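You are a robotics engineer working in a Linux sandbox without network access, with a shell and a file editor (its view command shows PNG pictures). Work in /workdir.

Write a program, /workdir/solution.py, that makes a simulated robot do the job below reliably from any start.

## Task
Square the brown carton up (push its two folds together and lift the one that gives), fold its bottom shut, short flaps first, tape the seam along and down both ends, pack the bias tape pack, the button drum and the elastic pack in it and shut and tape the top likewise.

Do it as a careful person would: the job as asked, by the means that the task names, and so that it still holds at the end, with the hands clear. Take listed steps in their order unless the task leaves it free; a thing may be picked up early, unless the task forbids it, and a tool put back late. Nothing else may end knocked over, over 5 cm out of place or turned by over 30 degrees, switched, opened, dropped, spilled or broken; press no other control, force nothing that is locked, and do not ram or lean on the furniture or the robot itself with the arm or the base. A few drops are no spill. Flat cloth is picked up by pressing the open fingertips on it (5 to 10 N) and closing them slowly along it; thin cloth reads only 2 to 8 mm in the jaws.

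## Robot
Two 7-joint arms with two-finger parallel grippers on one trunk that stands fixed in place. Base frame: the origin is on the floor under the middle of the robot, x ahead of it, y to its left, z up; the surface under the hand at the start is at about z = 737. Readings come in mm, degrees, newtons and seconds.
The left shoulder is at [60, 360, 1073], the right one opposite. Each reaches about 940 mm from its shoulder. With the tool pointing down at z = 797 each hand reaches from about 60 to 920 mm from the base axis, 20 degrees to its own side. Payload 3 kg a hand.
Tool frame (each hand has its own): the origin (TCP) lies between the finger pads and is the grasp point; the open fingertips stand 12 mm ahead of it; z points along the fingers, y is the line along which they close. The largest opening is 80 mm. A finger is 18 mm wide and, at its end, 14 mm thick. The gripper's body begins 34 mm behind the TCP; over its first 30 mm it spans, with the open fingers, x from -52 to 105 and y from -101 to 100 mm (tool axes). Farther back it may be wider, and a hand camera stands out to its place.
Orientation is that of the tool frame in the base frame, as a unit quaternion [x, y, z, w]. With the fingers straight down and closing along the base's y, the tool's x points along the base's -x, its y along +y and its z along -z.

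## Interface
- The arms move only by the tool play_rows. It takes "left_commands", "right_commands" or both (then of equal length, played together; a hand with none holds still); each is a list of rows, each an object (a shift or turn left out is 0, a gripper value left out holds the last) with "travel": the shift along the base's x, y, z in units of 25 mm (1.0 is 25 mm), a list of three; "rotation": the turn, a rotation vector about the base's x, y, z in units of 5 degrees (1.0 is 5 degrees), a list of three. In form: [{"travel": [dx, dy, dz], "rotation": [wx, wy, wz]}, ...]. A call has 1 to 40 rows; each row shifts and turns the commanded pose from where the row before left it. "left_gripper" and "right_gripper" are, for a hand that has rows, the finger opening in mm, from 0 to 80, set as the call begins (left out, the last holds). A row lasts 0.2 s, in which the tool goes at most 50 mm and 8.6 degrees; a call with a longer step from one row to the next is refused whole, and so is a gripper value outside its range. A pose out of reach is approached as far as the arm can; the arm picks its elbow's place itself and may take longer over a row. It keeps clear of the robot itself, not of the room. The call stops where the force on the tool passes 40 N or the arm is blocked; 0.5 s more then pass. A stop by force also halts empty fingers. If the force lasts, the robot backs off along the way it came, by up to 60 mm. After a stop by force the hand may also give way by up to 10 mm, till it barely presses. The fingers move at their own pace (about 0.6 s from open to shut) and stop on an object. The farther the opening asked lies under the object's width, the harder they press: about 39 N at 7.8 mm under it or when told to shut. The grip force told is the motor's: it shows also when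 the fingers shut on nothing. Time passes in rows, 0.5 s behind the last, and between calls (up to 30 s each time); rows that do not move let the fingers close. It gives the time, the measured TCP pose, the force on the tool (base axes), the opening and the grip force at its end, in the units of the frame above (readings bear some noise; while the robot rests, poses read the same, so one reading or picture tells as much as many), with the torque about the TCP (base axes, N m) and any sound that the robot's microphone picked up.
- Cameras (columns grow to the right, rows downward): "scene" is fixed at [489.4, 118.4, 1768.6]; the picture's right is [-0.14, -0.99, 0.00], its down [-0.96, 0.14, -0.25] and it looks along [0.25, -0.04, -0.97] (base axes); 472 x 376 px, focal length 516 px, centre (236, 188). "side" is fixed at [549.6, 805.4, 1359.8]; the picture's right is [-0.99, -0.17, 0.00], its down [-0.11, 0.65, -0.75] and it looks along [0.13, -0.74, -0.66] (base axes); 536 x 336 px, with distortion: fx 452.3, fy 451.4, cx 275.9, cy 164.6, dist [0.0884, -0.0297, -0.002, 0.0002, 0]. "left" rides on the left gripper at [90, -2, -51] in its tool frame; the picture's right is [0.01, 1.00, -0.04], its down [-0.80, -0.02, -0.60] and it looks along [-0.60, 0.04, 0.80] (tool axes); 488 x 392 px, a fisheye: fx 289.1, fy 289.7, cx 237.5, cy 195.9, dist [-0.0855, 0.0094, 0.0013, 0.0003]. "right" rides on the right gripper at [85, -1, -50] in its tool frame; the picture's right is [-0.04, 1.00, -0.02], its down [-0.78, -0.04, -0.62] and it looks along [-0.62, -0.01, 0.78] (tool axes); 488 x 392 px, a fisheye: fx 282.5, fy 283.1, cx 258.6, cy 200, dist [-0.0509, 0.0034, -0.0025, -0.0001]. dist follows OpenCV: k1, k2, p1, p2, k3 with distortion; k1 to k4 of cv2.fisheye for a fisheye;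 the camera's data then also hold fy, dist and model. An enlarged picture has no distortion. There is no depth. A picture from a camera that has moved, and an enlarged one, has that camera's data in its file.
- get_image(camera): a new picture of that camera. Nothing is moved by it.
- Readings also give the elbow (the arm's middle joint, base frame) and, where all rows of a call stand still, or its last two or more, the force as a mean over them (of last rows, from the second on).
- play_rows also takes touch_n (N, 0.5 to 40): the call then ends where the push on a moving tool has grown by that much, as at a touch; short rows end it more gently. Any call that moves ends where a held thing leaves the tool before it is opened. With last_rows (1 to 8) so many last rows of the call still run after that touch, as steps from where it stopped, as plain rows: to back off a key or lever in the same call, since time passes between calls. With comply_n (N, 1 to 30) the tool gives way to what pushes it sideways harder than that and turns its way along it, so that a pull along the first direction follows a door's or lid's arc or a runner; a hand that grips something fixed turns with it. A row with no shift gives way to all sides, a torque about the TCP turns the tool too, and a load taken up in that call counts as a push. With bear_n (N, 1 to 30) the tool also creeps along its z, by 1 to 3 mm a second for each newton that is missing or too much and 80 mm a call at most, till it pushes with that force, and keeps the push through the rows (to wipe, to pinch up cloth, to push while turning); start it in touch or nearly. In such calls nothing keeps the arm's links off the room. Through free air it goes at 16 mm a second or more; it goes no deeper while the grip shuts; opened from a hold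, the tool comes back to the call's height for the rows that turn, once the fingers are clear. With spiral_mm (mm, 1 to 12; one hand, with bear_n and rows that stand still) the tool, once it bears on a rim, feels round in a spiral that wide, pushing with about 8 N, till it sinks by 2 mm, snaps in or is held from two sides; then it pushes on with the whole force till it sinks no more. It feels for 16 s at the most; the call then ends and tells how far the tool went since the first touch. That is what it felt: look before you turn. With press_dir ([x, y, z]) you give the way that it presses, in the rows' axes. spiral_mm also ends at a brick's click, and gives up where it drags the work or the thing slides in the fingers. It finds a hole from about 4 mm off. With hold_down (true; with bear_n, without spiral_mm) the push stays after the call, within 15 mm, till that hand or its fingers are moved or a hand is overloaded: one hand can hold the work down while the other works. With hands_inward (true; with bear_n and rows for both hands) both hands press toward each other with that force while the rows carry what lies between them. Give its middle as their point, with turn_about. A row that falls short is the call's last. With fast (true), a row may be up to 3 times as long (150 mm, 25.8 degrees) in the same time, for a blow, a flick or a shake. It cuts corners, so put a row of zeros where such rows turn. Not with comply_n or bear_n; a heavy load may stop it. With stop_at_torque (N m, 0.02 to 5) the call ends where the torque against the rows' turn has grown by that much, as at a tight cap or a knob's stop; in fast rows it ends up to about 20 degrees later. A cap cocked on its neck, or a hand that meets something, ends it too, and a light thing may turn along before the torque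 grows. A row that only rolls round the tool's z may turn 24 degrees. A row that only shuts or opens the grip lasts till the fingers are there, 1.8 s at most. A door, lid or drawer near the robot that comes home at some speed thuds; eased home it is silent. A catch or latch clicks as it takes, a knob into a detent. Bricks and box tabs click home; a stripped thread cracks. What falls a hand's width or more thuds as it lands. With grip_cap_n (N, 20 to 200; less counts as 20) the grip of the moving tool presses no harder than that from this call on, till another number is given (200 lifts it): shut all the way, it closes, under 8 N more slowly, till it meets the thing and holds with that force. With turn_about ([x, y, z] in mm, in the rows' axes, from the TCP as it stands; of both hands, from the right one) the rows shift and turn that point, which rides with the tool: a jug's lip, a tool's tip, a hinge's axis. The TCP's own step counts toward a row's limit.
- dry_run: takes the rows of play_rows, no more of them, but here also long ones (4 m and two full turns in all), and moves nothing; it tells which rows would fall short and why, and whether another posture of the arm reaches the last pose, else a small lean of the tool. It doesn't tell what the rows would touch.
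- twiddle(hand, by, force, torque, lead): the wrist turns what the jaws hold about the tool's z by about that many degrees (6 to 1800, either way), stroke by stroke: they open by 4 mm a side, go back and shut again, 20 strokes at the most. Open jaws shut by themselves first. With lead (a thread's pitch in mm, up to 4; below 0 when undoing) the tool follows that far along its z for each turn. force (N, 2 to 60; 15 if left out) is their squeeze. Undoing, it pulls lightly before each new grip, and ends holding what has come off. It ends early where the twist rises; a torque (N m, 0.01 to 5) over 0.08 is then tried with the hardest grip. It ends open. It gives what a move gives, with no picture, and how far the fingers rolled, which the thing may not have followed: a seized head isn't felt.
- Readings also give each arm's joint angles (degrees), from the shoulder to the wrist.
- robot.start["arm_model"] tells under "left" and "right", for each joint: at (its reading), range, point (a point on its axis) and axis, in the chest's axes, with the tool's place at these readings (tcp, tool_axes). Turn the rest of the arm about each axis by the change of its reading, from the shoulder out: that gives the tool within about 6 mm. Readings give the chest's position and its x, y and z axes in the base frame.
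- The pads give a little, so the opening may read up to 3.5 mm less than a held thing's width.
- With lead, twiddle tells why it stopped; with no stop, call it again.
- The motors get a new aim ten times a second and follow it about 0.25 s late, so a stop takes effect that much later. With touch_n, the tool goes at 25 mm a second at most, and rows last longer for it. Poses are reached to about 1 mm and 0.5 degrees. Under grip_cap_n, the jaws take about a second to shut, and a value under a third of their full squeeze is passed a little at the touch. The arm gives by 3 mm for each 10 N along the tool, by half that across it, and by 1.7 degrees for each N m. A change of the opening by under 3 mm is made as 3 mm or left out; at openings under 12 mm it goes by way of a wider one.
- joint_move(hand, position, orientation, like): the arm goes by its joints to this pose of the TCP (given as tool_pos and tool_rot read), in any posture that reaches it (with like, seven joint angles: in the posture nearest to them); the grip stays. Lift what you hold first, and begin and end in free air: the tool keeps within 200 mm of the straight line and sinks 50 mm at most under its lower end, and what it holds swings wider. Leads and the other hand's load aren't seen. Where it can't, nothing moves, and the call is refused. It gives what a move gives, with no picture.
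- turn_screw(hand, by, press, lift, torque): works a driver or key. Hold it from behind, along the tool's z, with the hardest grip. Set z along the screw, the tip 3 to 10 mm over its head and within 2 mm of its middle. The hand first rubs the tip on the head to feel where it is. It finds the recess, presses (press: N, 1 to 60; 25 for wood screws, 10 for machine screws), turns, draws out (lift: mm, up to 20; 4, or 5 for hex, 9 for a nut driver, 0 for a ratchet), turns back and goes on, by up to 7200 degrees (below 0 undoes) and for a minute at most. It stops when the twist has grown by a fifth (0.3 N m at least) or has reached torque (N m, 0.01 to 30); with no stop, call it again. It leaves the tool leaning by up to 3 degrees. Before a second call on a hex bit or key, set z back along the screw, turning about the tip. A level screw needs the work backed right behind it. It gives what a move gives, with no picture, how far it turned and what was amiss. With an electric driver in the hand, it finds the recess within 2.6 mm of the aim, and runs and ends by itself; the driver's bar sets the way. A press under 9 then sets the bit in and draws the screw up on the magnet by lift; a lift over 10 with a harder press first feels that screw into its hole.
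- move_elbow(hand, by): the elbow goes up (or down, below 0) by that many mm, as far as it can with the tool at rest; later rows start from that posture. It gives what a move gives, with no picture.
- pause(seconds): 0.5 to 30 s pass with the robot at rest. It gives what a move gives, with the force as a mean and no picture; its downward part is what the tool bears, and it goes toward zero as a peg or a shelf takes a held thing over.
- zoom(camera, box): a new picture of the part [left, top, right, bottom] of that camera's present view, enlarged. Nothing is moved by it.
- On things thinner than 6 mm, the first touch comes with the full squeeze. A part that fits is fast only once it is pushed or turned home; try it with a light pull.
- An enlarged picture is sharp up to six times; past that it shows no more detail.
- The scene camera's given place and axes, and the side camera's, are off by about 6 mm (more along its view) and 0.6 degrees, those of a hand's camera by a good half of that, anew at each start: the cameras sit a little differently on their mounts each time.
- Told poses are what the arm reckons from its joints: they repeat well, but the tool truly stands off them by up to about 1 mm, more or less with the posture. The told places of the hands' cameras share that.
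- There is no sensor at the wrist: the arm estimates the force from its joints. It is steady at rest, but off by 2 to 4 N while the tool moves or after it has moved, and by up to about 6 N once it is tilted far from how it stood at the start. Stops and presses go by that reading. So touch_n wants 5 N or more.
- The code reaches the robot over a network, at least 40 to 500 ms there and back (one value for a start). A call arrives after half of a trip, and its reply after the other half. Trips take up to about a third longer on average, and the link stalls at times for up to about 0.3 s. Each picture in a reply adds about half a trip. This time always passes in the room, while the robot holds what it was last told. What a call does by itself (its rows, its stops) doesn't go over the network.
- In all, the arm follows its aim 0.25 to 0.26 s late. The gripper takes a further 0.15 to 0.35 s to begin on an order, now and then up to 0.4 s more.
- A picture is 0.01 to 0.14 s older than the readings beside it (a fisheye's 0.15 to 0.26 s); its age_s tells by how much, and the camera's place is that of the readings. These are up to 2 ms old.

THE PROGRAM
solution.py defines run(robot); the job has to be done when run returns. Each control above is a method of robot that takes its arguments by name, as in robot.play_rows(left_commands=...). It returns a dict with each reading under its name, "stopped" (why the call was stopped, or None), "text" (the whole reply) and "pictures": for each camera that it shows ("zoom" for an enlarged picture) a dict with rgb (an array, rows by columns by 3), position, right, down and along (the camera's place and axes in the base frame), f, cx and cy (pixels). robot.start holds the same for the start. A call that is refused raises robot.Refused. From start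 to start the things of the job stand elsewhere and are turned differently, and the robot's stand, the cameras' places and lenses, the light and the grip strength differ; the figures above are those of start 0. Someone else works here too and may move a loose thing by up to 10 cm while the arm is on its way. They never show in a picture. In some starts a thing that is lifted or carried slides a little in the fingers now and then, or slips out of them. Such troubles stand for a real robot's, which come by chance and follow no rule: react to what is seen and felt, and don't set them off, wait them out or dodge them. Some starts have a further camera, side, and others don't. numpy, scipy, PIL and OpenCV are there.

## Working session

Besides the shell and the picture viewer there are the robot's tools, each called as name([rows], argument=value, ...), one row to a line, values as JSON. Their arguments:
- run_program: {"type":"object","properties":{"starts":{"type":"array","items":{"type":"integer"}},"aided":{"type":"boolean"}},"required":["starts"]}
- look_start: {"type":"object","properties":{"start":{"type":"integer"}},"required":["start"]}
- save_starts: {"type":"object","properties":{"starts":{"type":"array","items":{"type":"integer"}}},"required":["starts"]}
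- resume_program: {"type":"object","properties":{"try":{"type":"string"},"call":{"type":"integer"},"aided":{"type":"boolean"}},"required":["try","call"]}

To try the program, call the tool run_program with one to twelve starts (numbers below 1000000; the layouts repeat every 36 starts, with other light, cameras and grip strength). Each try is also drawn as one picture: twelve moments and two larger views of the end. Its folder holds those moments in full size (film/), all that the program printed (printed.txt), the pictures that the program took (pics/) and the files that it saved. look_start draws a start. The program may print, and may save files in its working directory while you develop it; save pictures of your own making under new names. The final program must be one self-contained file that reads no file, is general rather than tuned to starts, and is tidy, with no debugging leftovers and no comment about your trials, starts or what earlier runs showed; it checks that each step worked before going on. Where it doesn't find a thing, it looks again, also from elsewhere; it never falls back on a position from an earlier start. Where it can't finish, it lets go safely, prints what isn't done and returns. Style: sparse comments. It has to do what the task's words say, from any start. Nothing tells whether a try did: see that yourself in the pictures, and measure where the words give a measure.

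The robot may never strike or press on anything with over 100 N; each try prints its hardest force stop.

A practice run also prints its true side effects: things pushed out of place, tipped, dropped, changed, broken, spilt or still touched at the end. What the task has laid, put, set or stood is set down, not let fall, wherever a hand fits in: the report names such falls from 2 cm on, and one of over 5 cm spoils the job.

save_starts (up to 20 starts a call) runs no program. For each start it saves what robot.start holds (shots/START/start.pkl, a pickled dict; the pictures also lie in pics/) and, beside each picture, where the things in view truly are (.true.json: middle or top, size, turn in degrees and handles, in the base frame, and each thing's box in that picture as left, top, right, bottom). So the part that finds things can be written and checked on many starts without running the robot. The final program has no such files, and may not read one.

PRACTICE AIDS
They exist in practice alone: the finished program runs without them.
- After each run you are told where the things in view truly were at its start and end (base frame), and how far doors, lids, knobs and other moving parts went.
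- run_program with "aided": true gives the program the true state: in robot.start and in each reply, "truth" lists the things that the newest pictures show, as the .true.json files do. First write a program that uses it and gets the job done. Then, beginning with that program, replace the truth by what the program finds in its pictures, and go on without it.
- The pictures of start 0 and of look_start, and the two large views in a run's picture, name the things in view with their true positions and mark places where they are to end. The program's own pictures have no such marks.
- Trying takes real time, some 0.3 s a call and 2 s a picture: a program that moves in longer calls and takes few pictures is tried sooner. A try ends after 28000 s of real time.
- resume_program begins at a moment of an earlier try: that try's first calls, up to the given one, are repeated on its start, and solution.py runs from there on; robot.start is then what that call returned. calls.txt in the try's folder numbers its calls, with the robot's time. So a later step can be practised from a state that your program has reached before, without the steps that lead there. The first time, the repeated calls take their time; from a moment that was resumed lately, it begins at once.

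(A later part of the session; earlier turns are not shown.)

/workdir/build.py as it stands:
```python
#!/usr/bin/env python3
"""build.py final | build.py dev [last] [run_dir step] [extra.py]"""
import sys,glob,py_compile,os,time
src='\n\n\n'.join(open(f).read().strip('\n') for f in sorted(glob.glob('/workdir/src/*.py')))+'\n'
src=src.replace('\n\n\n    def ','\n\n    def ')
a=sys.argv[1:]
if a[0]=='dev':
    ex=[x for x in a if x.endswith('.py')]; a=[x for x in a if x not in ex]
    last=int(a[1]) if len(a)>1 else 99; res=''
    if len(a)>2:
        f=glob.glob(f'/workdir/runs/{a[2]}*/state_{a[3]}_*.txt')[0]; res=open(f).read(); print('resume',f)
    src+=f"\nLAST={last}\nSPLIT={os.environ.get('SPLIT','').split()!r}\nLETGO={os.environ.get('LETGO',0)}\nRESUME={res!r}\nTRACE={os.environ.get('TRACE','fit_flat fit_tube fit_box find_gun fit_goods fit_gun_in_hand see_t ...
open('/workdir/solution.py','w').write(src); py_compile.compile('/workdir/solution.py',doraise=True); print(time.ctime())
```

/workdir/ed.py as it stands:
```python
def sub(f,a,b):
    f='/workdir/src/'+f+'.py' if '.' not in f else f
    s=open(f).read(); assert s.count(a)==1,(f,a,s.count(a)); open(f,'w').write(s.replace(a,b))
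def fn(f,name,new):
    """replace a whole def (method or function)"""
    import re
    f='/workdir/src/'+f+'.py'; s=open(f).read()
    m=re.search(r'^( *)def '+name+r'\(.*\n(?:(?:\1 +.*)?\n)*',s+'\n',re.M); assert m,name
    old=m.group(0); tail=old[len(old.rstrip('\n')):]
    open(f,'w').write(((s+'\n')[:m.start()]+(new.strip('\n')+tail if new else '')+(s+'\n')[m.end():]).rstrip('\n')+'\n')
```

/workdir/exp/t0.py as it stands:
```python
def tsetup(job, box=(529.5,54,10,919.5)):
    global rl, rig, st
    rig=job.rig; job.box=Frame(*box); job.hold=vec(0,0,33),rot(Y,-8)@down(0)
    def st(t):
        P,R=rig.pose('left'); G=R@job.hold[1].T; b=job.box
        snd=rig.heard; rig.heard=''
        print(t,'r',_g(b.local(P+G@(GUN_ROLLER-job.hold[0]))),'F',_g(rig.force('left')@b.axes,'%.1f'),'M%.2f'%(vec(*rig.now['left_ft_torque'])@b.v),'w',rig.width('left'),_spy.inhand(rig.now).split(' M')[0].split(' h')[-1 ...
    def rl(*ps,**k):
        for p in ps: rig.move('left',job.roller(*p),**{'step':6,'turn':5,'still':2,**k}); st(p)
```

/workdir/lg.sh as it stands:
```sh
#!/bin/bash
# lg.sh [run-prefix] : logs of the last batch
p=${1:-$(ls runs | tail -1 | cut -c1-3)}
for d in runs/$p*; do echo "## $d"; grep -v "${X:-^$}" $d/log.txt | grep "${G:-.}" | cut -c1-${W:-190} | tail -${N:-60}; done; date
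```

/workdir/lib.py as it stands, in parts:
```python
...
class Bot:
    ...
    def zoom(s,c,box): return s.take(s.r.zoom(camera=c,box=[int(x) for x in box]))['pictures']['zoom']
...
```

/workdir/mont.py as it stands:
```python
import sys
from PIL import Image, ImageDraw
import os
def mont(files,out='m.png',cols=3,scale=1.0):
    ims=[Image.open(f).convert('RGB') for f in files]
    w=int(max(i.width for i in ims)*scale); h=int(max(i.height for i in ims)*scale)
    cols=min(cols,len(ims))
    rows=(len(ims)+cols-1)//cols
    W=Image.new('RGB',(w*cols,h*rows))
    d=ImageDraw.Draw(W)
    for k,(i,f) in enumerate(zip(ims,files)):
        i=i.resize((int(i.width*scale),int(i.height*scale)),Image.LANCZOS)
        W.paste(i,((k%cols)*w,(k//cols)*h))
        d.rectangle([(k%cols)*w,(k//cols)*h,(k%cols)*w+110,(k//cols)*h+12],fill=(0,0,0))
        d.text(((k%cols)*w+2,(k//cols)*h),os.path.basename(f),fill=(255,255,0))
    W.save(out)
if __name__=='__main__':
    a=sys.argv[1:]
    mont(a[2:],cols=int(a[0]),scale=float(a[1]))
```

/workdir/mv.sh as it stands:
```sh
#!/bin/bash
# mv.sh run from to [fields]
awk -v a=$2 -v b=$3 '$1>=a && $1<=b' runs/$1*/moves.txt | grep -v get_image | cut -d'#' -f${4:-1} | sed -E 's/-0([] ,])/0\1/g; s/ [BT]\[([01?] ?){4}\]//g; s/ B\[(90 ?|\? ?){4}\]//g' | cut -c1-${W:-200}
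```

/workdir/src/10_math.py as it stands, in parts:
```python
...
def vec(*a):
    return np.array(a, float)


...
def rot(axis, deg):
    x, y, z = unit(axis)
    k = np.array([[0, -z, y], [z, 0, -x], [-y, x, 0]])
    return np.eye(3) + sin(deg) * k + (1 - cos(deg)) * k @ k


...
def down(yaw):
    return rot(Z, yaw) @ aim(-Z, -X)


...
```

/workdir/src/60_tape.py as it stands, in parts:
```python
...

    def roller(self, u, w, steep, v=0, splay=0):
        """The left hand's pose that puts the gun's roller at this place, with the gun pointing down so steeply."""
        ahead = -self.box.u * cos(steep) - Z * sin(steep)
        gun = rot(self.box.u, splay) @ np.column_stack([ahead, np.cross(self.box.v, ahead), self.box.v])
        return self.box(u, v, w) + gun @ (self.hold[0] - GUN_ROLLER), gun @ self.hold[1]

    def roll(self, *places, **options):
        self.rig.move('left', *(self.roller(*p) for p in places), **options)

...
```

```bash
cd /workdir && ./lg.sh; W=200 ./mv.sh 053 121 175 1,4 | sed -E 's/ T\[[^]]*\]//; s/ R [0-9,-]* (F[0-9,-]*) w80 W../ R\1/; s/ t90//; s/# c[0-9,-]*//; s/ roll L//; s/ +/ /g'; ls runs/053*/pics | grep png
```

```text
## runs/053_start37
[104 208s]    fit_box (529.8,50.7,9.4,920.1) 2.12 ~ W87 B[90 90 90 90] T[0 -0 -2 3] box 530,55,873 y10 t90
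[129 256s] top 16 3.2836328022542602 9.0
[144 286s] heard 7 1
[155 312s] done 6 tape the bottom W88 B[90 90 90 90] T[? -0 -0 ?] box 531,54,873 y10 t90 
[162 321s] END real 243 s
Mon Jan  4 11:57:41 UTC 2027
121 354,27,1138 F0,0,-6 w22 RF-1,-2,16 box 530,55,873 y10 h62,0,-13 piv16 pry10 M-14,42,-27
122 373,30,1080 F-2,0,-4 w22 RF-2,-3,16 box 530,55,873 y10 h62,0,-14 piv16 pry11 M34,40,-16
123 380,32,1047 F0,0,-5 w22 RF-2,-2,16 box 530,55,873 y10 h62,0,-14 piv16 pry10 M32,48,-17
124 409,36,1046 F-5,-2,-6 w23 RF1,-2,15 box 530,55,873 y10 h62,-3,-13 piv16 pry13 M-12,47,-72
125 409,36,1092 F-3,0,-7 w23 RF1,-2,15 box 530,55,873 y10 h62,-3,-13 piv16 pry13 M-36,56,-32
126 389,34,1097 F0,0,-5 w22 RF1,-2,15 box 530,55,873 y10 h61,0,-12 piv15 pry11 M1,37,-17
127 376,32,1120 F-1,0,-5 w22 RF1,-2,15 box 530,55,873 y10 h61,0,-13 piv16 pry10 M4,33,5
128 380,32,1117 F-1,0,-5 w22 RF1,-2,15 box 530,55,873 y10 h61,0,-13 piv16 pry11 M34,57,-10
129 379,32,1108 F-2,0,4 w22 RF1,-2,15 box 530,55,873 y10 heard: rip h61,0,-13 piv16 pry11 M44,48,15
130 435,41,1107 F-3,2,6 w22 RF1,-2,15 box 530,55,873 y10 heard: rip, rip h62,0,-12 piv15 pry11 M54,66,-18
131 tape L 435,41,1107 F-3,1,5 w22 RF2,1,0 box 530,54,873 y10 h62,0,-13 piv15 pry11 M57,74,-15
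132 tape L 436,41,1107 F-2,0,5 w22 RF0,0,0 box 530,54,873 y10 h62,0,-13 piv16 pry10 M24,56,23
133 tape L 435,42,1107 F-1,0,4 w22 RF-4,-1,17 box 530,54,873 y10 h61,0,-13 piv16 pry11 M23,54,31
134 523,56,1107 F-3,-1,3 w22 RF-4,-1,17 box 531,54,873 y10 heard: rip, rip h62,0,-13 piv16 pry11 M55,103,7
135 604,68,1110 F-2,0,4 w22 RF-3,-1,16 box 531,54,873 y10 heard: rip, rip h61,0,-14 piv16 pry11 M16,67,12
136 634,74,1114 F-2,0,-5 w22 RF-4,-1,17 box 531,54,873 y10 h61,-1,-13 piv16 pry11 M8,68,6
137 751,94,1076 F0,0,-4 w22 RF-4,-1,18 box 531,54,873 y10 h61,0,-14 piv16 pry10 M-17,23,35
138 778,98,1070 F-1,-1,-5 w22 RF-2,-1,17 box 531,54,873 y10 h62,0,-13 piv16 pry11 M-34,47,20
139 780,98,1047 F0,0,-4 w22 RF-2,-2,18 box 531,54,873 y10 h61,0,-13 piv16 pry10 M-19,46,7
140 760,95,1046 F3,2,-6 w23 RF-2,-1,17 box 531,54,873 y10 h60,5,-13 piv15 pry6 M-26,36,38
141 760,95,1001 F2,0,-5 w23 RF-2,-1,17 box 531,54,873 y10 h60,5,-12 piv15 pry6 M-6,37,55
142 771,97,1008 F0,0,-5 w23 RF-2,-1,17 box 531,54,873 y10 h60,5,-12 piv15 pry6 M-49,54,12
143 756,94,1034 F0,0,-5 w22 RF-2,-1,17 box 531,54,873 y10 heard: snap h61,1,-12 piv15 pry10 M-20,55,6
144 740,91,1039 F-2,0,-5 w22 RF-1,0,17 box 531,54,873 y10 h60,0,-13 piv15 pry10 M28,45,-25
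145 tape L 740,91,1039 F-2,-1,-5 w22 RF2,1,3 box 531,54,873 y10 h60,0,-12 piv15 pry11 M27,36,-22
146 tape L 740,91,1039 F-2,-1,-4 w22 RF1,0,2 box 531,54,873 y10 h60,0,-13 piv15 pry11 M16,21,-13
147 695,84,1145 F-1,0,-5 w22 RF2,0,2 box 531,54,873 y10 h60,0,-12 piv15 pry11 M3,54,-23
148 441,270,1144 F0,0,-4 w22 RF0,0,1 box 531,54,873 y10 h59,0,-12 piv15 pry11 M-6,43,3
149 437,297,1040 F0,0,-2 w22 RF1,0,0 box 531,54,873 y10 h58,0,-16 piv20 pry11 M39,44,11
150 return_gun L 557,375,930 F-2,0,-3 w22 RF1,1,1 box 531,54,873 y10 h59,1,-17 piv21 pry10 M36,9,-29
151 return_gun L 556,375,806 F-1,0,-4 w22 RF0,1,2 box 531,54,873 y10 h59,1,-17 piv20 pry11 M36,32,12
152 return_gun L 557,375,781 F-2,0,0 w22 RF0,2,2 box 531,54,873 y10 stopped in row 10 (left hand): touch h59,1,-15 piv18 pry10 M25,-4,6
153 return_gun L 556,376,780 F0,-1,1 w56 RF1,2,2 box 531,54,873 y10 # 
154 return_gun L 556,375,909 F0,0,1 w56 RF1,0,2 box 531,54,873 y10 # 
155 lift_hands L 556,376,1045 F0,1,0 w56 RF-1,0,2 box 531,54,873 y10 # 
156 L 331,79,1048 F0,0,0 w56 RF0,0,0 box 531,54,873 y10 # 
159 L 479,347,1068 F-1,-1,1 w56 RF0,0,1 box 531,54,873 y10 # 
160 L 479,347,1068 F-1,0,1 w56 RF1,0,-1 box 531,54,873 y10 # 
131_left.png
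137_left.png
193_left.png
197_right.png
```

```bash
cd /workdir && python3 mont.py 3 1 runs/053_start37/pics/19*.png $(ls runs/053_start37/film/*.png | tail -2|head -1)
```

```text
(no output)
```

View /workdir/m.png

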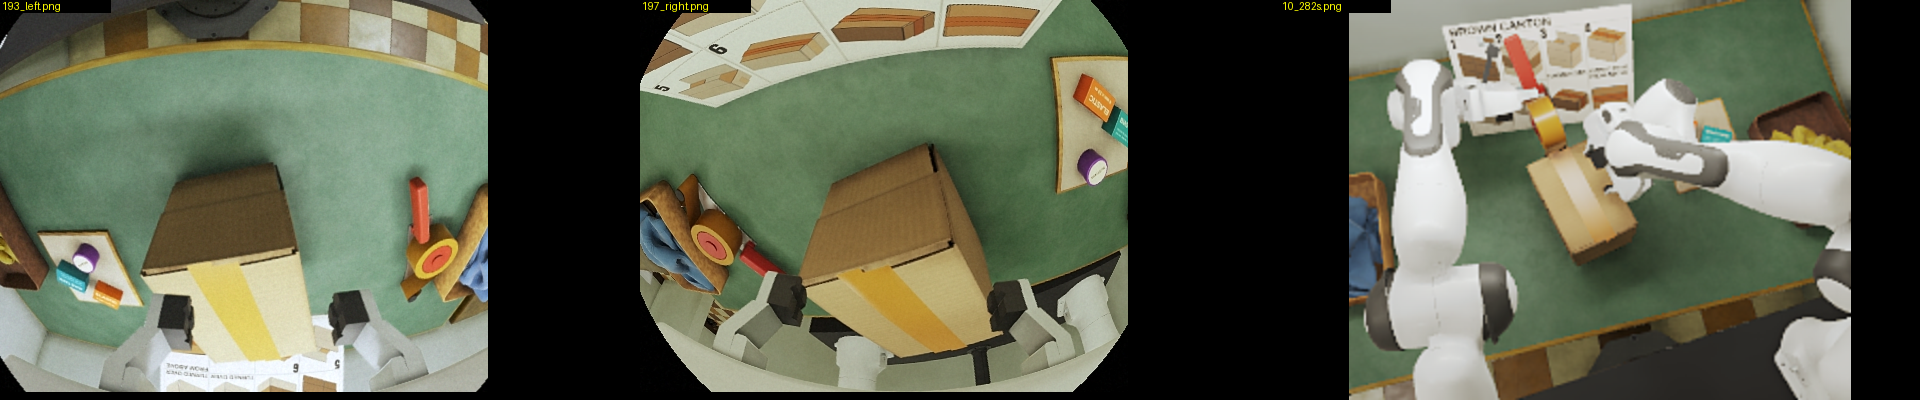

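```bash
cd /workdir && cat > exp/t5.py <<'E'
def extra(job):
    tsetup(job,(530.3,55,10,920)); job.hold=vec(13,0,33),rot(Y,-16)@down(0)
    mv=lambda *ps,**k: job.roll(*ps,**k)
    mv((-100,45,120),(-100,23,120),step=15)
    for w in np.arange(20,14,-0.6):
        rl((-100,round(float(w),1),120),step=0.35,still=3)
    mv((-100,26,120),(-55,26,120),(-55,21,120)); rl((-55,15,120),step=1)
    mv((-55,26,120),(-140,30,92),(-160,-10,92),step=15); rig.robot.zoom(camera='scene',box=[190,150,310,250])
    mv((-140,-42,92),step=15)
    rl((-112,-42,92),(-102,-42,92),(-92,-42,92),(-82,-42,92),(-82,-22,92),(-82,-4,92),(-140,-4,92),step=4)
    mv((-170,-10,92),step=15); rig.robot.zoom(camera='scene',box=[190,150,310,250]); st('end')
E
./build.py dev 6 052_start37 6 exp/t0.py exp/t5.py
```

```text
resume /workdir/runs/052_start37/state_6_100.txt
Mon Jan  4 11:59:12 2027
```

resume_program(try="053_start37", call=121, aided=true)

```text
start 37: the program ran to its end; ended at 286 s after 25 calls; force stops 0; side effects: post carton back bottom is still touched; post carton front bottom is still touched; tape gun is still touched; picture: runs/054_start37/film.png
truly, at the start (base frame, mm): brown carton middle [611.0, 144.0, 749.0], turned -97.0 degrees; bias tape pack middle [610.0, -323.0, 774.0], turned -122.0 degrees; brown carton inside top [567.0, 149.0, 825.0], turned -97.0 degrees; button drum middle [553.0, -251.0, 775.0], turned 112.0 degrees; elastic pack middle [667.0, -256.0, 773.0], turned 54.0 degrees; red tape gun middle [578.0, 400.0, 776.0], turned 20.0 degrees; brown carton left wall middle [615.0, 178.0, 755.0], turned to 2.0 degrees (shut 90.0, open 0.0); brown carton left bottom flap middle [531.0, 188.0, 755.0], turned to 0.0 degrees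 (shut 90.0, open 0.0); brown carton left top flap middle [700.0, 169.0, 755.0], turned to 0.0 degrees (shut 90.0, open 0.0); brown carton front bottom flap middle [523.0, 154.0, 749.0], turned to 0.0 degrees (shut 90.0, open 0.0); brown carton front top flap middle [700.0, 133.0, 749.0], turned to 0.0 degrees (shut 90.0, open 0.0); order board middle [614.0, -286.0, 753.0], turned -92.0 degrees; brown carton back wall middle [594.0, -5.0, 758.0], turned to 178.0 degrees (shut 90.0, open 0.0); brown carton back bottom flap middle [506.0, 5.0, 758.0], turned to 0.0 degrees (shut 90.0, open 0.0); carton leaflet middle [874.0, 40.0, 880.0], turned -100.0 degrees; small yellow t-shirt middle [473.0, -529.0, 797.0], its own corners (two of the hem, then the upper outer ends) [[484.0, -608.0, 767.0], [470.0, -536.0, 767.0], [568.0, -473.0, 767.0], [401.0, -590.0, 767.0]], the middle of its top edge [490.0, -444.0, 771.0], 20% lying open
truly, at the end (base frame, mm): brown carton middle [541.0, -21.0, 873.0], turned 10.0 degrees; bias tape pack middle [610.0, -323.0, 774.0], turned -122.0 degrees; brown carton inside top [528.0, 55.0, 918.0], turned 10.0 degrees; elastic pack middle [667.0, -256.0, 773.0], turned 54.0 degrees; brown carton right bottom flap middle [603.0, 69.0, 920.0], turned to 90.0 degrees (shut 90.0, open 0.0); brown carton back bottom flap middle [528.0, 94.0, 924.0], turned to 90.3 degrees (shut 90.0, open 0.0); red tape gun middle [310.0, 20.0, 1042.0], turned 84.0 degrees; brown carton front bottom flap middle [534.0, 17.0, 924.0], turned to 90.3 degrees (shut 90.0, open 0.0); brown carton right wall middle [641.0, 74.0, 873.0], turned to 87.4 degrees (shut 90.0, open 0.0); brown carton back wall middle [521.0, 131.0, 873.0], turned to 92.6 degrees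 (shut 90.0, open 0.0); brown carton left bottom flap middle [459.0, 41.0, 920.0], turned to 90.0 degrees (shut 90.0, open 0.0); brown carton right top flap middle [641.0, 74.0, 789.0], turned to -0.0 degrees (shut 90.0, open 0.0); brown carton left wall middle [421.0, 36.0, 873.0], turned to 87.4 degrees (shut 90.0, open 0.0); brown carton back top flap middle [521.0, 130.0, 785.0], turned to 2.5 degrees (shut 90.0, open 0.0); brown carton front top flap middle [541.0, -22.0, 785.0], turned to -1.4 degrees (shut 90.0, open 0.0); brown carton left top flap middle [421.0, 36.0, 789.0], turned to 0.0 degrees (shut 90.0, open 0.0)
truly, parts that move: brown carton left wall turns from 90 (shut) to 0 (open) degrees: 2 at the start, 2 to 87.4 on the way, 87.4 at the end; brown carton left bottom flap turns from 90 (shut) to 0 (open) degrees: 0 at the start, 0 to 90 on the way, 90 at the end; brown carton left top flap turns from 90 (shut) to 0 (open) degrees: 0 at the start, 0 to 0 on the way, 0 at the end; brown carton front bottom flap turns from 90 (shut) to 0 (open) degrees: 0 at the start, 0 to 90.3 on the way, 90.3 at the end; brown carton front top flap turns from 90 (shut) to 0 (open) degrees: 0 at the start, -2.2 to 0 on the way, -1.4 at the end; brown carton back wall turns from 90 (shut) to 0 (open) degrees: 178 at the start, 92.6 to 178 on the way, 92.6 at the end; brown carton back bottom flap turns from 90 (shut) to 0 (open) degrees: 0 at the start, 0 to 90.3 on the way, 90.3 at the end; brown carton right bottom flap turns from 90 (shut) to 0 (open) degrees: 90 at the start, 90 to 90 on the way, 90 at the end
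```

```bash
cd /workdir && ./lg.sh | sed -E 's/^\[[0-9 s]*\] *//; s/ +/ /g'; python3 mont.py 2 1 runs/054*/pics/*zoom.png
```

```text
## runs/054_start37
DIVERGED left [476.9 109.5 976.7] [ 353.9 27.2 1138.4]
(-100, 20.0, 120) r -101,-1,20 F -0.8,-1.4,-4.5 M-0.01 w 22.1 62,-1,-13 piv16 pry11 530,55,873 y10
(-100, 19.4, 120) r -101,-1,20 F -0.8,-1.4,-4.4 M-0.02 w 22.1 62,-1,-13 piv16 pry11 530,55,873 y10
(-100, 18.8, 120) r -100,-0,19 F -1.2,-1.5,-3.5 M0.14 w 22.1 62,0,-14 piv16 pry10 530,55,873 y10
(-100, 18.2, 120) r -100,-1,19 F -1.3,-1.7,-2.7 M0.10 w 22.1 62,-0,-13 piv16 pry10 530,55,873 y10
(-100, 17.6, 120) r -100,-1,19 F -0.8,-1.5,-2.2 M-0.01 w 22.1 63,0,-13 piv16 pry10 530,55,873 y10
(-100, 17.0, 120) r -100,-0,19 F -0.9,-1.1,0.2 M-0.35 w 22.1 62,-1,-13 piv16 pry10 rip 530,55,873 y10
(-100, 16.4, 120) r -100,-0,18 F -0.9,-1.1,0.2 M-0.35 w 22.1 62,-1,-13 piv16 pry10 530,55,873 y10
(-100, 15.8, 120) r -98,-1,18 F -1.1,0.6,0.5 M-0.12 w 22.1 62,-0,-14 piv16 pry11 530,55,873 y10
(-100, 15.2, 120) r -98,-0,18 F -1.6,-0.3,1.5 M-0.36 w 22.1 62,-0,-13 piv16 pry11 530,55,873 y10
(-100, 14.6, 120) r -98,-0,17 F -1.1,0.1,1.0 M-0.47 w 22.1 62,1,-14 piv16 pry9 530,55,873 y10
(-55, 15, 120) r -54,-1,18 F -2.4,-0.4,1.5 M-0.44 w 22.1 62,-0,-13 piv16 pry11 rip 530,55,873 y10
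(-112, -42, 92) r -117,-1,-44 F -6.3,0.1,-4.5 M0.66 w 22.9 62,-3,-13 piv16 pry13 SNAP 530,55,873 y10
(-102, -42, 92) r -108,-1,-44 F -5.5,0.1,-4.0 M0.92 w 23.9 61,-6,-13 piv16 pry16 530,56,873 y10
(-92, -42, 92) r -99,-1,-44 F -4.8,0.4,-3.5 M0.89 w 24.7 60,-9,-9 piv13 pry19 530,56,873 y10
(-82, -42, 92) r -89,-1,-44 F -6.2,-0.9,-5.0 M1.12 w 26.0 60,-13,-6 piv10 pry22 531,56,873 y10
(-82, -22, 92) r -88,-0,-24 F -4.7,1.4,-5.7 M0.83 w 26.0 59,-13,-5 piv10 pry22 531,55,873 y10
(-82, -4, 92) r -88,0,-6 F -5.4,0.7,-6.3 M0.89 w 26.0 59,-12,-5 piv10 pry22 531,55,873 y10
(-140, -4, 92) r -140,-1,-5 F -0.1,0.2,-5.0 M0.23 w 22.1 58,-1,-4 piv9 pry11 531,55,873 y10
end r -170,-1,-11 F -1.5,-0.8,-4.3 M0.18 w 22.1 58,-1,-5 piv9 pry11 531,55,873 y10
END real 97 s
Mon Jan 4 12:03:20 UTC 2027
```

View /workdir/m.png

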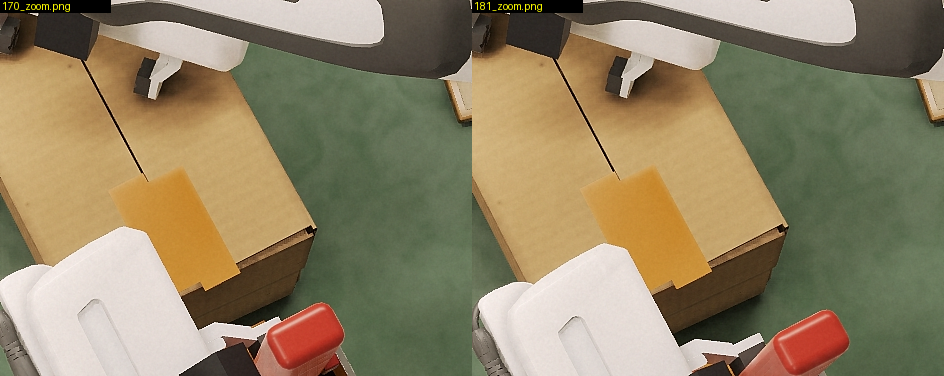

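```bash
cd /workdir && python3 - <<'E'
from ed import *
sub('60_tape',"v=0, splay=0):","v=0, splay=0, twist=0):")
sub('60_tape',"gun = rot(self.box.u, splay) @","gun = rot(Z, twist) @ rot(self.box.u, splay) @")
E
cat > exp/t5.py <<'E'
def extra(job):
    tsetup(job,(530.3,55,10,920)); job.hold=vec(12,0,33),rot(Y,-16)@down(0)
    mv=lambda *ps,**k: job.roll(*ps,**k)
    T=(82,0,0,-7)
    mv((-160,-10,*T),(-135,-36,*T),step=15)
    rl(*[(u,-36,*T) for u in (-130,-127,-125.5,-124,-122.5,-121,-119)],step=0.6)
    rl((-119,-20,*T),(-119,-2,*T))
    mv((-124,4,85),(-122,28,90),(-107,28,94),step=6); rl((-107,15,94),(-80,15,94))
    rl((-80,40,94),(-80,80,94),(-80,130,94),(-140,130,94,80),step=15); rig.robot.zoom(camera='scene',box=[190,150,310,250])
    mv((-50,30,94),step=20); rl((-50,14,94),(-35,14,94),(-35,40,94),(-140,130,94,80),step=8); rig.robot.zoom(camera='scene',box=[190,150,310,250])
E
./build.py dev 6 052_start37 6 exp/t0.py exp/t5.py
```

```text
resume /workdir/runs/052_start37/state_6_100.txt
Mon Jan  4 12:03:36 2027
```

resume_program(try="053_start37", call=121, aided=true)

```text
start 37: the program ran to its end; ended at 287 s after 24 calls; force stops 0; side effects: post carton back bottom is still touched; post carton front bottom is still touched; tape gun is still touched; picture: runs/055_start37/film.png
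truly, at the start (base frame, mm): brown carton middle [611.0, 144.0, 749.0], turned -97.0 degrees; bias tape pack middle [610.0, -323.0, 774.0], turned -122.0 degrees; brown carton inside top [567.0, 149.0, 825.0], turned -97.0 degrees; button drum middle [553.0, -251.0, 775.0], turned 112.0 degrees; elastic pack middle [667.0, -256.0, 773.0], turned 54.0 degrees; red tape gun middle [578.0, 400.0, 776.0], turned 20.0 degrees; brown carton left wall middle [615.0, 178.0, 755.0], turned to 2.0 degrees (shut 90.0, open 0.0); brown carton left bottom flap middle [531.0, 188.0, 755.0], turned to 0.0 degrees (shut 90.0, open 0.0); brown carton left top flap middle [700.0, 169.0, 755.0], turned to 0.0 degrees (shut 90.0, open 0.0); brown carton front bottom flap middle [523.0, 154.0, 749.0], turned to 0.0 degrees (shut 90.0, open 0.0); brown carton front top flap middle [700.0, 133.0, 749.0], turned to 0.0 degrees (shut 90.0, open 0.0); order board middle [614.0, -286.0, 753.0], turned -92.0 degrees; brown carton back wall middle [594.0, -5.0, 758.0], turned to 178.0 degrees (shut 90.0, open 0.0); brown carton back bottom flap middle [506.0, 5.0, 758.0], turned to 0.0 degrees (shut 90.0, open 0.0); carton leaflet middle [874.0, 40.0, 880.0], turned -100.0 degrees; small yellow t-shirt middle [473.0, -529.0, 797.0], its own corners (two of the hem, then the upper outer ends) [[484.0, -608.0, 767.0], [470.0, -536.0, 767.0], [568.0, -473.0, 767.0], [401.0, -590.0, 767.0]], the middle of its top edge [490.0, -444.0, 771.0], 20% lying open
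truly, at the end (base frame, mm): brown carton middle [540.0, -21.0, 873.0], turned 10.0 degrees; bias tape pack middle [610.0, -323.0, 774.0], turned -122.0 degrees; brown carton inside top [527.0, 55.0, 918.0], turned 10.0 degrees; elastic pack middle [667.0, -256.0, 773.0], turned 54.0 degrees; brown carton right bottom flap middle [603.0, 69.0, 920.0], turned to 90.0 degrees (shut 90.0, open 0.0); red tape gun middle [319.0, 98.0, 1187.0], turned 9.0 degrees; brown carton back bottom flap middle [527.0, 94.0, 924.0], turned to 90.3 degrees (shut 90.0, open 0.0); brown carton front bottom flap middle [534.0, 17.0, 924.0], turned to 90.3 degrees (shut 90.0, open 0.0); brown carton right wall middle [641.0, 74.0, 873.0], turned to 87.4 degrees (shut 90.0, open 0.0); brown carton back wall middle [521.0, 131.0, 873.0], turned to 92.6 degrees (shut 90.0, open 0.0); brown carton left bottom flap middle [458.0, 41.0, 920.0], turned to 90.0 degrees (shut 90.0, open 0.0); brown carton right top flap middle [641.0, 74.0, 789.0], turned to -0.0 degrees (shut 90.0, open 0.0); brown carton left wall middle [420.0, 36.0, 873.0], turned to 87.4 degrees (shut 90.0, open 0.0); brown carton back top flap middle [521.0, 130.0, 785.0], turned to 2.5 degrees (shut 90.0, open 0.0); brown carton front top flap middle [540.0, -22.0, 785.0], turned to -1.4 degrees (shut 90.0, open 0.0); brown carton left top flap middle [420.0, 36.0, 789.0], turned to 0.0 degrees (shut 90.0, open 0.0)
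truly, parts that move: brown carton left wall turns from 90 (shut) to 0 (open) degrees: 2 at the start, 2 to 87.4 on the way, 87.4 at the end; brown carton left bottom flap turns from 90 (shut) to 0 (open) degrees: 0 at the start, 0 to 90 on the way, 90 at the end; brown carton left top flap turns from 90 (shut) to 0 (open) degrees: 0 at the start, 0 to 0 on the way, 0 at the end; brown carton front bottom flap turns from 90 (shut) to 0 (open) degrees: 0 at the start, 0 to 90.3 on the way, 90.3 at the end; brown carton front top flap turns from 90 (shut) to 0 (open) degrees: 0 at the start, -1.8 to 0 on the way, -1.4 at the end; brown carton back wall turns from 90 (shut) to 0 (open) degrees: 178 at the start, 92.6 to 178 on the way, 92.6 at the end; brown carton back bottom flap turns from 90 (shut) to 0 (open) degrees: 0 at the start, 0 to 90.3 on the way, 90.3 at the end; brown carton right bottom flap turns from 90 (shut) to 0 (open) degrees: 90 at the start, 90 to 90 on the way, 90 at the end
```

```bash
cd /workdir && ./lg.sh | sed -E 's/^\[[0-9 s]*\] *//; s/ +/ /g'; python3 mont.py 2 1 runs/055*/pics/*zoom.png
```

```text
## runs/055_start37
DIVERGED left [476.9 109.5 976.7] [ 353.9 27.2 1138.4]
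(-130, -36, 82, 0, 0, -7) r -132,-1,-35 F -0.9,-1.6,-5.9 M0.17 w 22.1 62,0,-14 piv16 pry10 530,55,873 y10
(-127, -36, 82, 0, 0, -7) r -129,-1,-36 F -0.7,-1.0,-6.0 M0.16 w 22.1 62,0,-13 piv16 pry10 530,55,873 y10
(-125.5, -36, 82, 0, 0, -7) r -128,-1,-36 F -1.3,-1.1,-5.7 M0.09 w 22.1 62,0,-14 piv16 pry11 530,55,873 y10
(-124, -36, 82, 0, 0, -7) r -127,0,-36 F -3.8,-0.2,-5.5 M0.50 w 22.1 62,0,-14 piv16 pry10 530,56,873 y10
(-122.5, -36, 82, 0, 0, -7) r -126,0,-36 F -4.3,0.4,-5.3 M0.52 w 22.1 62,-1,-14 piv16 pry11 530,56,873 y10
(-121, -36, 82, 0, 0, -7) r -125,1,-37 F -5.2,0.1,-4.9 M0.55 w 22.1 62,-0,-13 piv16 pry11 530,56,873 y10
(-119, -36, 82, 0, 0, -7) r -124,0,-37 F -4.9,0.7,-4.8 M0.68 w 22.1 62,-2,-14 piv16 pry12 530,56,873 y10
(-119, -20, 82, 0, 0, -7) r -124,1,-21 F -4.6,1.8,-6.4 M0.52 w 22.1 61,-1,-14 piv16 pry11 530,56,873 y10
(-119, -2, 82, 0, 0, -7) r -123,1,-2 F -3.9,-0.1,-6.2 M0.70 w 22.1 62,-1,-14 piv16 pry12 530,56,873 y10
(-107, 15, 94) r -108,-1,19 F -2.3,0.5,5.3 M-0.14 w 22.1 62,0,-14 piv16 pry10 rip 530,55,873 y10
(-80, 15, 94) r -80,-2,19 F -4.3,1.1,6.3 M-0.05 w 22.1 62,0,-13 piv16 pry10 rip 530,55,873 y10
(-80, 40, 94) r -82,-1,41 F 0.0,0.7,-5.5 M0.26 w 22.1 61,0,-13 piv16 pry10 530,55,873 y10
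(-80, 80, 94) r -82,-1,80 F -0.8,-0.1,-4.7 M0.14 w 22.1 62,0,-13 piv16 pry10 530,55,873 y10
(-80, 130, 94) r -81,0,131 F -2.0,-0.4,-5.1 M-0.04 w 22.1 62,-1,-13 piv16 pry11 SNAP 530,55,873 y10
(-140, 130, 94, 80) r -141,79,130 F -0.5,0.3,-3.8 M0.05 w 22.1 61,0,-14 piv16 pry10 530,55,873 y10
(-50, 14, 94) r -50,-1,19 F -0.9,0.5,6.5 M-0.15 w 22.1 61,0,-13 piv16 pry11 rip 530,55,873 y10
(-35, 14, 94) r -35,-1,19 F -2.3,-1.4,3.6 M-0.24 w 22.1 61,-0,-14 piv17 pry11 rip 530,55,873 y10
(-35, 40, 94) r -36,-1,40 F -1.7,0.6,-4.9 M0.34 w 22.1 61,-0,-13 piv16 pry10 530,55,873 y10
(-140, 130, 94, 80) r -142,79,130 F -1.6,-0.2,-4.3 M0.07 w 22.1 62,0,-13 piv16 pry10 SNAP 530,55,873 y10
END real 100 s
Mon Jan 4 12:06:09 UTC 2027
```

View /workdir/m.png

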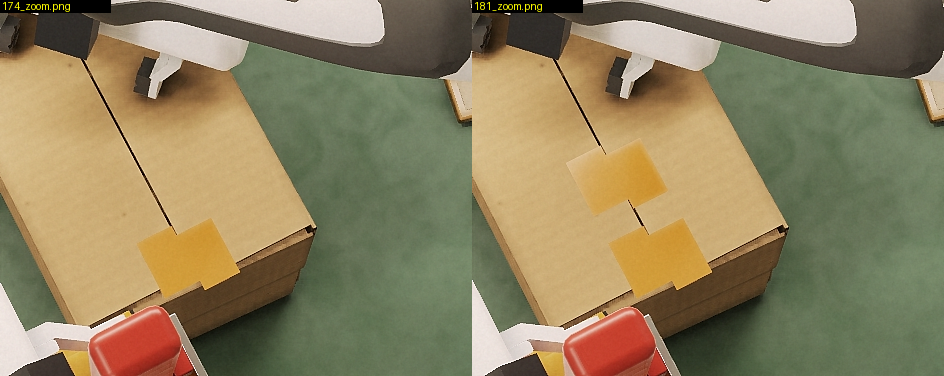

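```bash
cd /workdir && ls && wc -l src/* && cat src/10_math.py src/40_rig.py
```

```text
__pycache__
build.py
dev.py
ed.py
exp
gaps.py
k2.py
k3.py
k4.py
k5.py
k6.py
k7.py
kin.py
last.sh
lg.sh
lib.py
m.png
m2.png
mk.sh
mock.py
mont.py
mv.sh
pics
rect.py
runs
shots
solution.py
src
start0
t1.py
vt
   99 src/10_math.py
   89 src/20_view.py
  121 src/30_find.py
   93 src/35_carton.py
  130 src/40_rig.py
  246 src/50_job.py
  135 src/55_fold.py
   89 src/60_tape.py
   86 src/65_pack.py
   11 src/90_run.py
 1099 total
"""Erect a flat carton, tape its bottom, pack three things in it and tape its top."""
import itertools

import cv2
import numpy as np
from scipy import ndimage, optimize
from scipy.spatial.transform import Rotation

HANDS = ('left', 'right')
X, Y, Z = np.eye(3)


class Failed(Exception):
    """A step did not work."""


class Slipped(Failed):
    """What a hand held has left it."""


def vec(*a):
    return np.array(a, float)


def norm(v):
    return float(np.linalg.norm(v))


def unit(v):
    v = np.asarray(v, float)
    return v / (np.linalg.norm(v, axis=-1, keepdims=True) + 1e-12)


def cos(deg):
    return np.cos(np.radians(deg))


def sin(deg):
    return np.sin(np.radians(deg))


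def wrap(deg, period=360):
    return (deg + period / 2) % period - period / 2


def rot(axis, deg):
    x, y, z = unit(axis)
    k = np.array([[0, -z, y], [z, 0, -x], [-y, x, 0]])
    return np.eye(3) + sin(deg) * k + (1 - cos(deg)) * k @ k


def rotvec(m):
    return np.degrees(Rotation.from_matrix(m).as_rotvec())


def aim(z, x):
    """Tool orientation with the fingers along z and the camera's side toward x."""
    z = unit(z)
    x = unit(x - z * (x @ z))
    return np.column_stack([x, np.cross(z, x), z])


def down(yaw):
    return rot(Z, yaw) @ aim(-Z, -X)


def ramp(a, lo, hi):
    return np.clip((a - lo) / (hi - lo), 0, 1)


def block(xs, ys, zs):
    return np.array(list(itertools.product(xs, ys, zs)), float)


def disc(x, y, radius, zs, n=20):
    return np.array([(x + radius * cos(a), y + radius * sin(a), z) for a in np.arange(n) * 360 / n for z in zs])


class Frame:
    """A place and a turn about the vertical; u and v are its level axes."""

    def __init__(self, x, y, yaw, z):
        self.origin, self.yaw, self.axes = vec(x, y, z), float(yaw), rot(Z, yaw)
        self.u, self.v = self.axes[:, 0], self.axes[:, 1]
        self.state = vec(x, y, yaw, z)

    def __call__(self, u, v, w):
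        return self.place(vec(u, v, w))

    def at(self, z):
        return Frame(*self.state[:3], z)

    def place(self, points):
        return points @ self.axes.T + self.origin

    def local(self, points):
        return (points - self.origin) @ self.axes


class Arm:
    """The kinematics of one arm."""

    def __init__(self, model, chest):
        self.at, self.axes, self.points = vec(*model['at']), unit(model['axis']), np.array(model['point']) + chest
        self.tcp, self.turn = vec(*model['tcp']) + chest, np.array(model['tool_axes']).T
        self.low, self.high = np.array(model['range']).T
        self.shoulder = self.points[0]

    def forward(self, joints):
        turn, shift, axes, points = np.eye(3), np.zeros(3), [], []
        for axis, point, angle in zip(self.axes, self.points, joints - self.at):
            axes.append(turn @ axis)
            points.append(turn @ point + shift)
            turn = turn @ rot(axis, angle)
            shift = points[-1] - turn @ point
        return turn @ self.tcp + shift, turn @ self.turn, np.array(axes), np.array(points)

    def posture(self, pose, roll=-45):
        """Joint angles with the elbow up that give a pose, and their least distance from the joints' ends."""
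        joints = vec(10, 20, 0, 110, 0, 60, roll)
        for _ in range(60):
            pos, turn, axes, points = self.forward(joints)
            error = np.r_[(pose[0] - pos) / 300, np.radians(rotvec(pose[1] @ turn.T))]
            jacobian = np.vstack([np.cross(axes, pos - points).T / 300, axes.T])
            inverse = jacobian.T @ np.linalg.inv(jacobian @ jacobian.T + 1e-4 * np.eye(6))
            upright = -0.5 * np.radians(joints[2]) * np.eye(7)[2]
            step = np.degrees(inverse @ (error - jacobian @ upright) + upright)
            joints = joints + step * min(1, 15 / (abs(step).max() + 1e-9))
            joints[:6] = np.clip(joints, self.low, self.high)[:6]
            if abs(step).max() < 0.1:
                break
        middle = (self.low[6] + self.high[6]) / 2
        joints[6] = middle + wrap(joints[6] - middle)
        margin = min(*(joints - self.low), *(self.high - joints), joints[3] - 30)
        return joints, margin if norm(error) < 0.01 else -300 * norm(error)


class Rig:
    """Both arms and the cameras. A pose is a pair of a position and an orientation matrix."""

    def __init__(self, robot):
        self.robot, self.now, self.heard, self.settled = robot, robot.start, '', True
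        self.arms = {h: Arm(robot.start['arm_model'][h], vec(*robot.start['chest position'])) for h in HANDS}
        self.aims = {h: self.pose(h) for h in HANDS}
        self.tones, self.shifts = {}, {}

    def pose(self, hand):
        return vec(*self.now[hand + '_tool_pos']), Rotation.from_quat(self.now[hand + '_tool_rot']).as_matrix()

    def force(self, hand):
        return vec(*self.now[hand + '_wrist_force'])

    def width(self, hand):
        return self.now[hand + '_grip_width']

    def go(self, left=(), right=(), step=45, turn=8, still=0, opening=None, **options):
        """Lead the hands through their poses in step; tells whether a touch that was asked for ended it."""
        paths = {h: path for h, path in zip(HANDS, (left, right)) if path}
        rows = {h: [] for h in paths}
        for i in range(max(map(len, paths.values()))):
            goals = {h: path[min(i, len(path) - 1)] for h, path in paths.items()}
            moves = {h: (p - self.aims[h][0], rotvec(r @ self.aims[h][1].T)) for h, (p, r) in goals.items()}
            n = int(max(max(norm(a) / step, norm(b) / turn) for a, b in moves.values())) + 1
            for h, (a, b) in moves.items():
                rows[h] += [{'travel': (a / n / 25).tolist(), 'rotation': (b / n / 5).tolist()}] * n
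            self.aims.update(goals)
        rows = {h: r + [{'travel': [0, 0, 0]}] * still for h, r in rows.items()}
        grips = {} if opening is None else {h + '_gripper': float(w) for h, w in zip(paths, np.clip(opening, (0, 0), 80))}
        for i in range(0, max(map(len, rows.values())), 40):
            self.now = self.robot.play_rows(**{h + '_commands': r[i:i + 40] for h, r in rows.items()}, **grips, **options)
            self.heard += ' '.join(line for line in self.now['text'].split('\n') if 'heard' in line)
            self.settled, grips = still > 1, {}
            if self.now['stopped']:
                self.aims = {h: self.pose(h) for h in HANDS}
                if 'left the tool' in self.now['text']:
                    raise Slipped(self.now['stopped'])
                if 'touch_n' in options:
                    return True
                raise Failed(self.now['stopped'])
        if 'out of reach' in self.now['text'] and any(norm(self.pose(h)[0] - self.aims[h][0]) > 6 for h in paths):
            self.aims.update({h: self.pose(h) for h in paths})
            raise Failed('a pose is out of reach')
        return False

    def move(self, hand, *poses, **options):
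        return self.go(**{hand: poses}, **options)

    def both(self, *pairs, **options):
        return self.go(*zip(*pairs), **options)

    def nudge(self, hand, shift, **options):
        return self.move(hand, shifted(self.aims[hand], shift), **options)

    def grip(self, hand, opening, **options):
        self.move(hand, self.aims[hand], opening=opening, still=5, **options)
        return self.width(hand)

    def swing(self, hand, pose):
        """Go through free air by the joints, which also unwinds the wrist and raises the elbow."""
        joints, _ = self.arms[hand].posture(pose)
        self.now = self.robot.joint_move(hand=hand, position=pose[0].tolist(), like=joints.tolist(),
                                         orientation=Rotation.from_matrix(pose[1]).as_quat().tolist())
        self.aims[hand], self.settled = self.pose(hand), False
        if self.now['stopped']:
            raise Failed(self.now['stopped'])

    def look(self, camera):
        if not self.settled:
            self.now, self.settled = self.robot.pause(seconds=0.5), True
        view = View(self.robot.get_image(camera=camera)['pictures'][camera], self.tones.get(camera))
        self.tones[camera] = view.tone
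        if camera in self.shifts:
            view.eye += self.pose(camera)[1] @ self.shifts[camera]
        return view


def shifted(pose, shift):
    return pose[0] + shift, pose[1]


def touching(point, normal, turn, opening=0, side=None):
    """The pose in which the fingertips, or only the one toward side, meet a plane at this point."""
    spans = (-opening / 2 - 13.5, opening / 2 + 13.5) if side is None else np.sign(turn[:, 1] @ side) * (opening / 2 + vec(0, 13.5))
    tips = block((-9, 9), spans, [12]) @ turn.T
    gaps = tips @ normal - (tips @ normal).min()
    lead = np.average(tips - np.outer(gaps, normal), 0, np.exp(-gaps))
    return point - lead, turn
```

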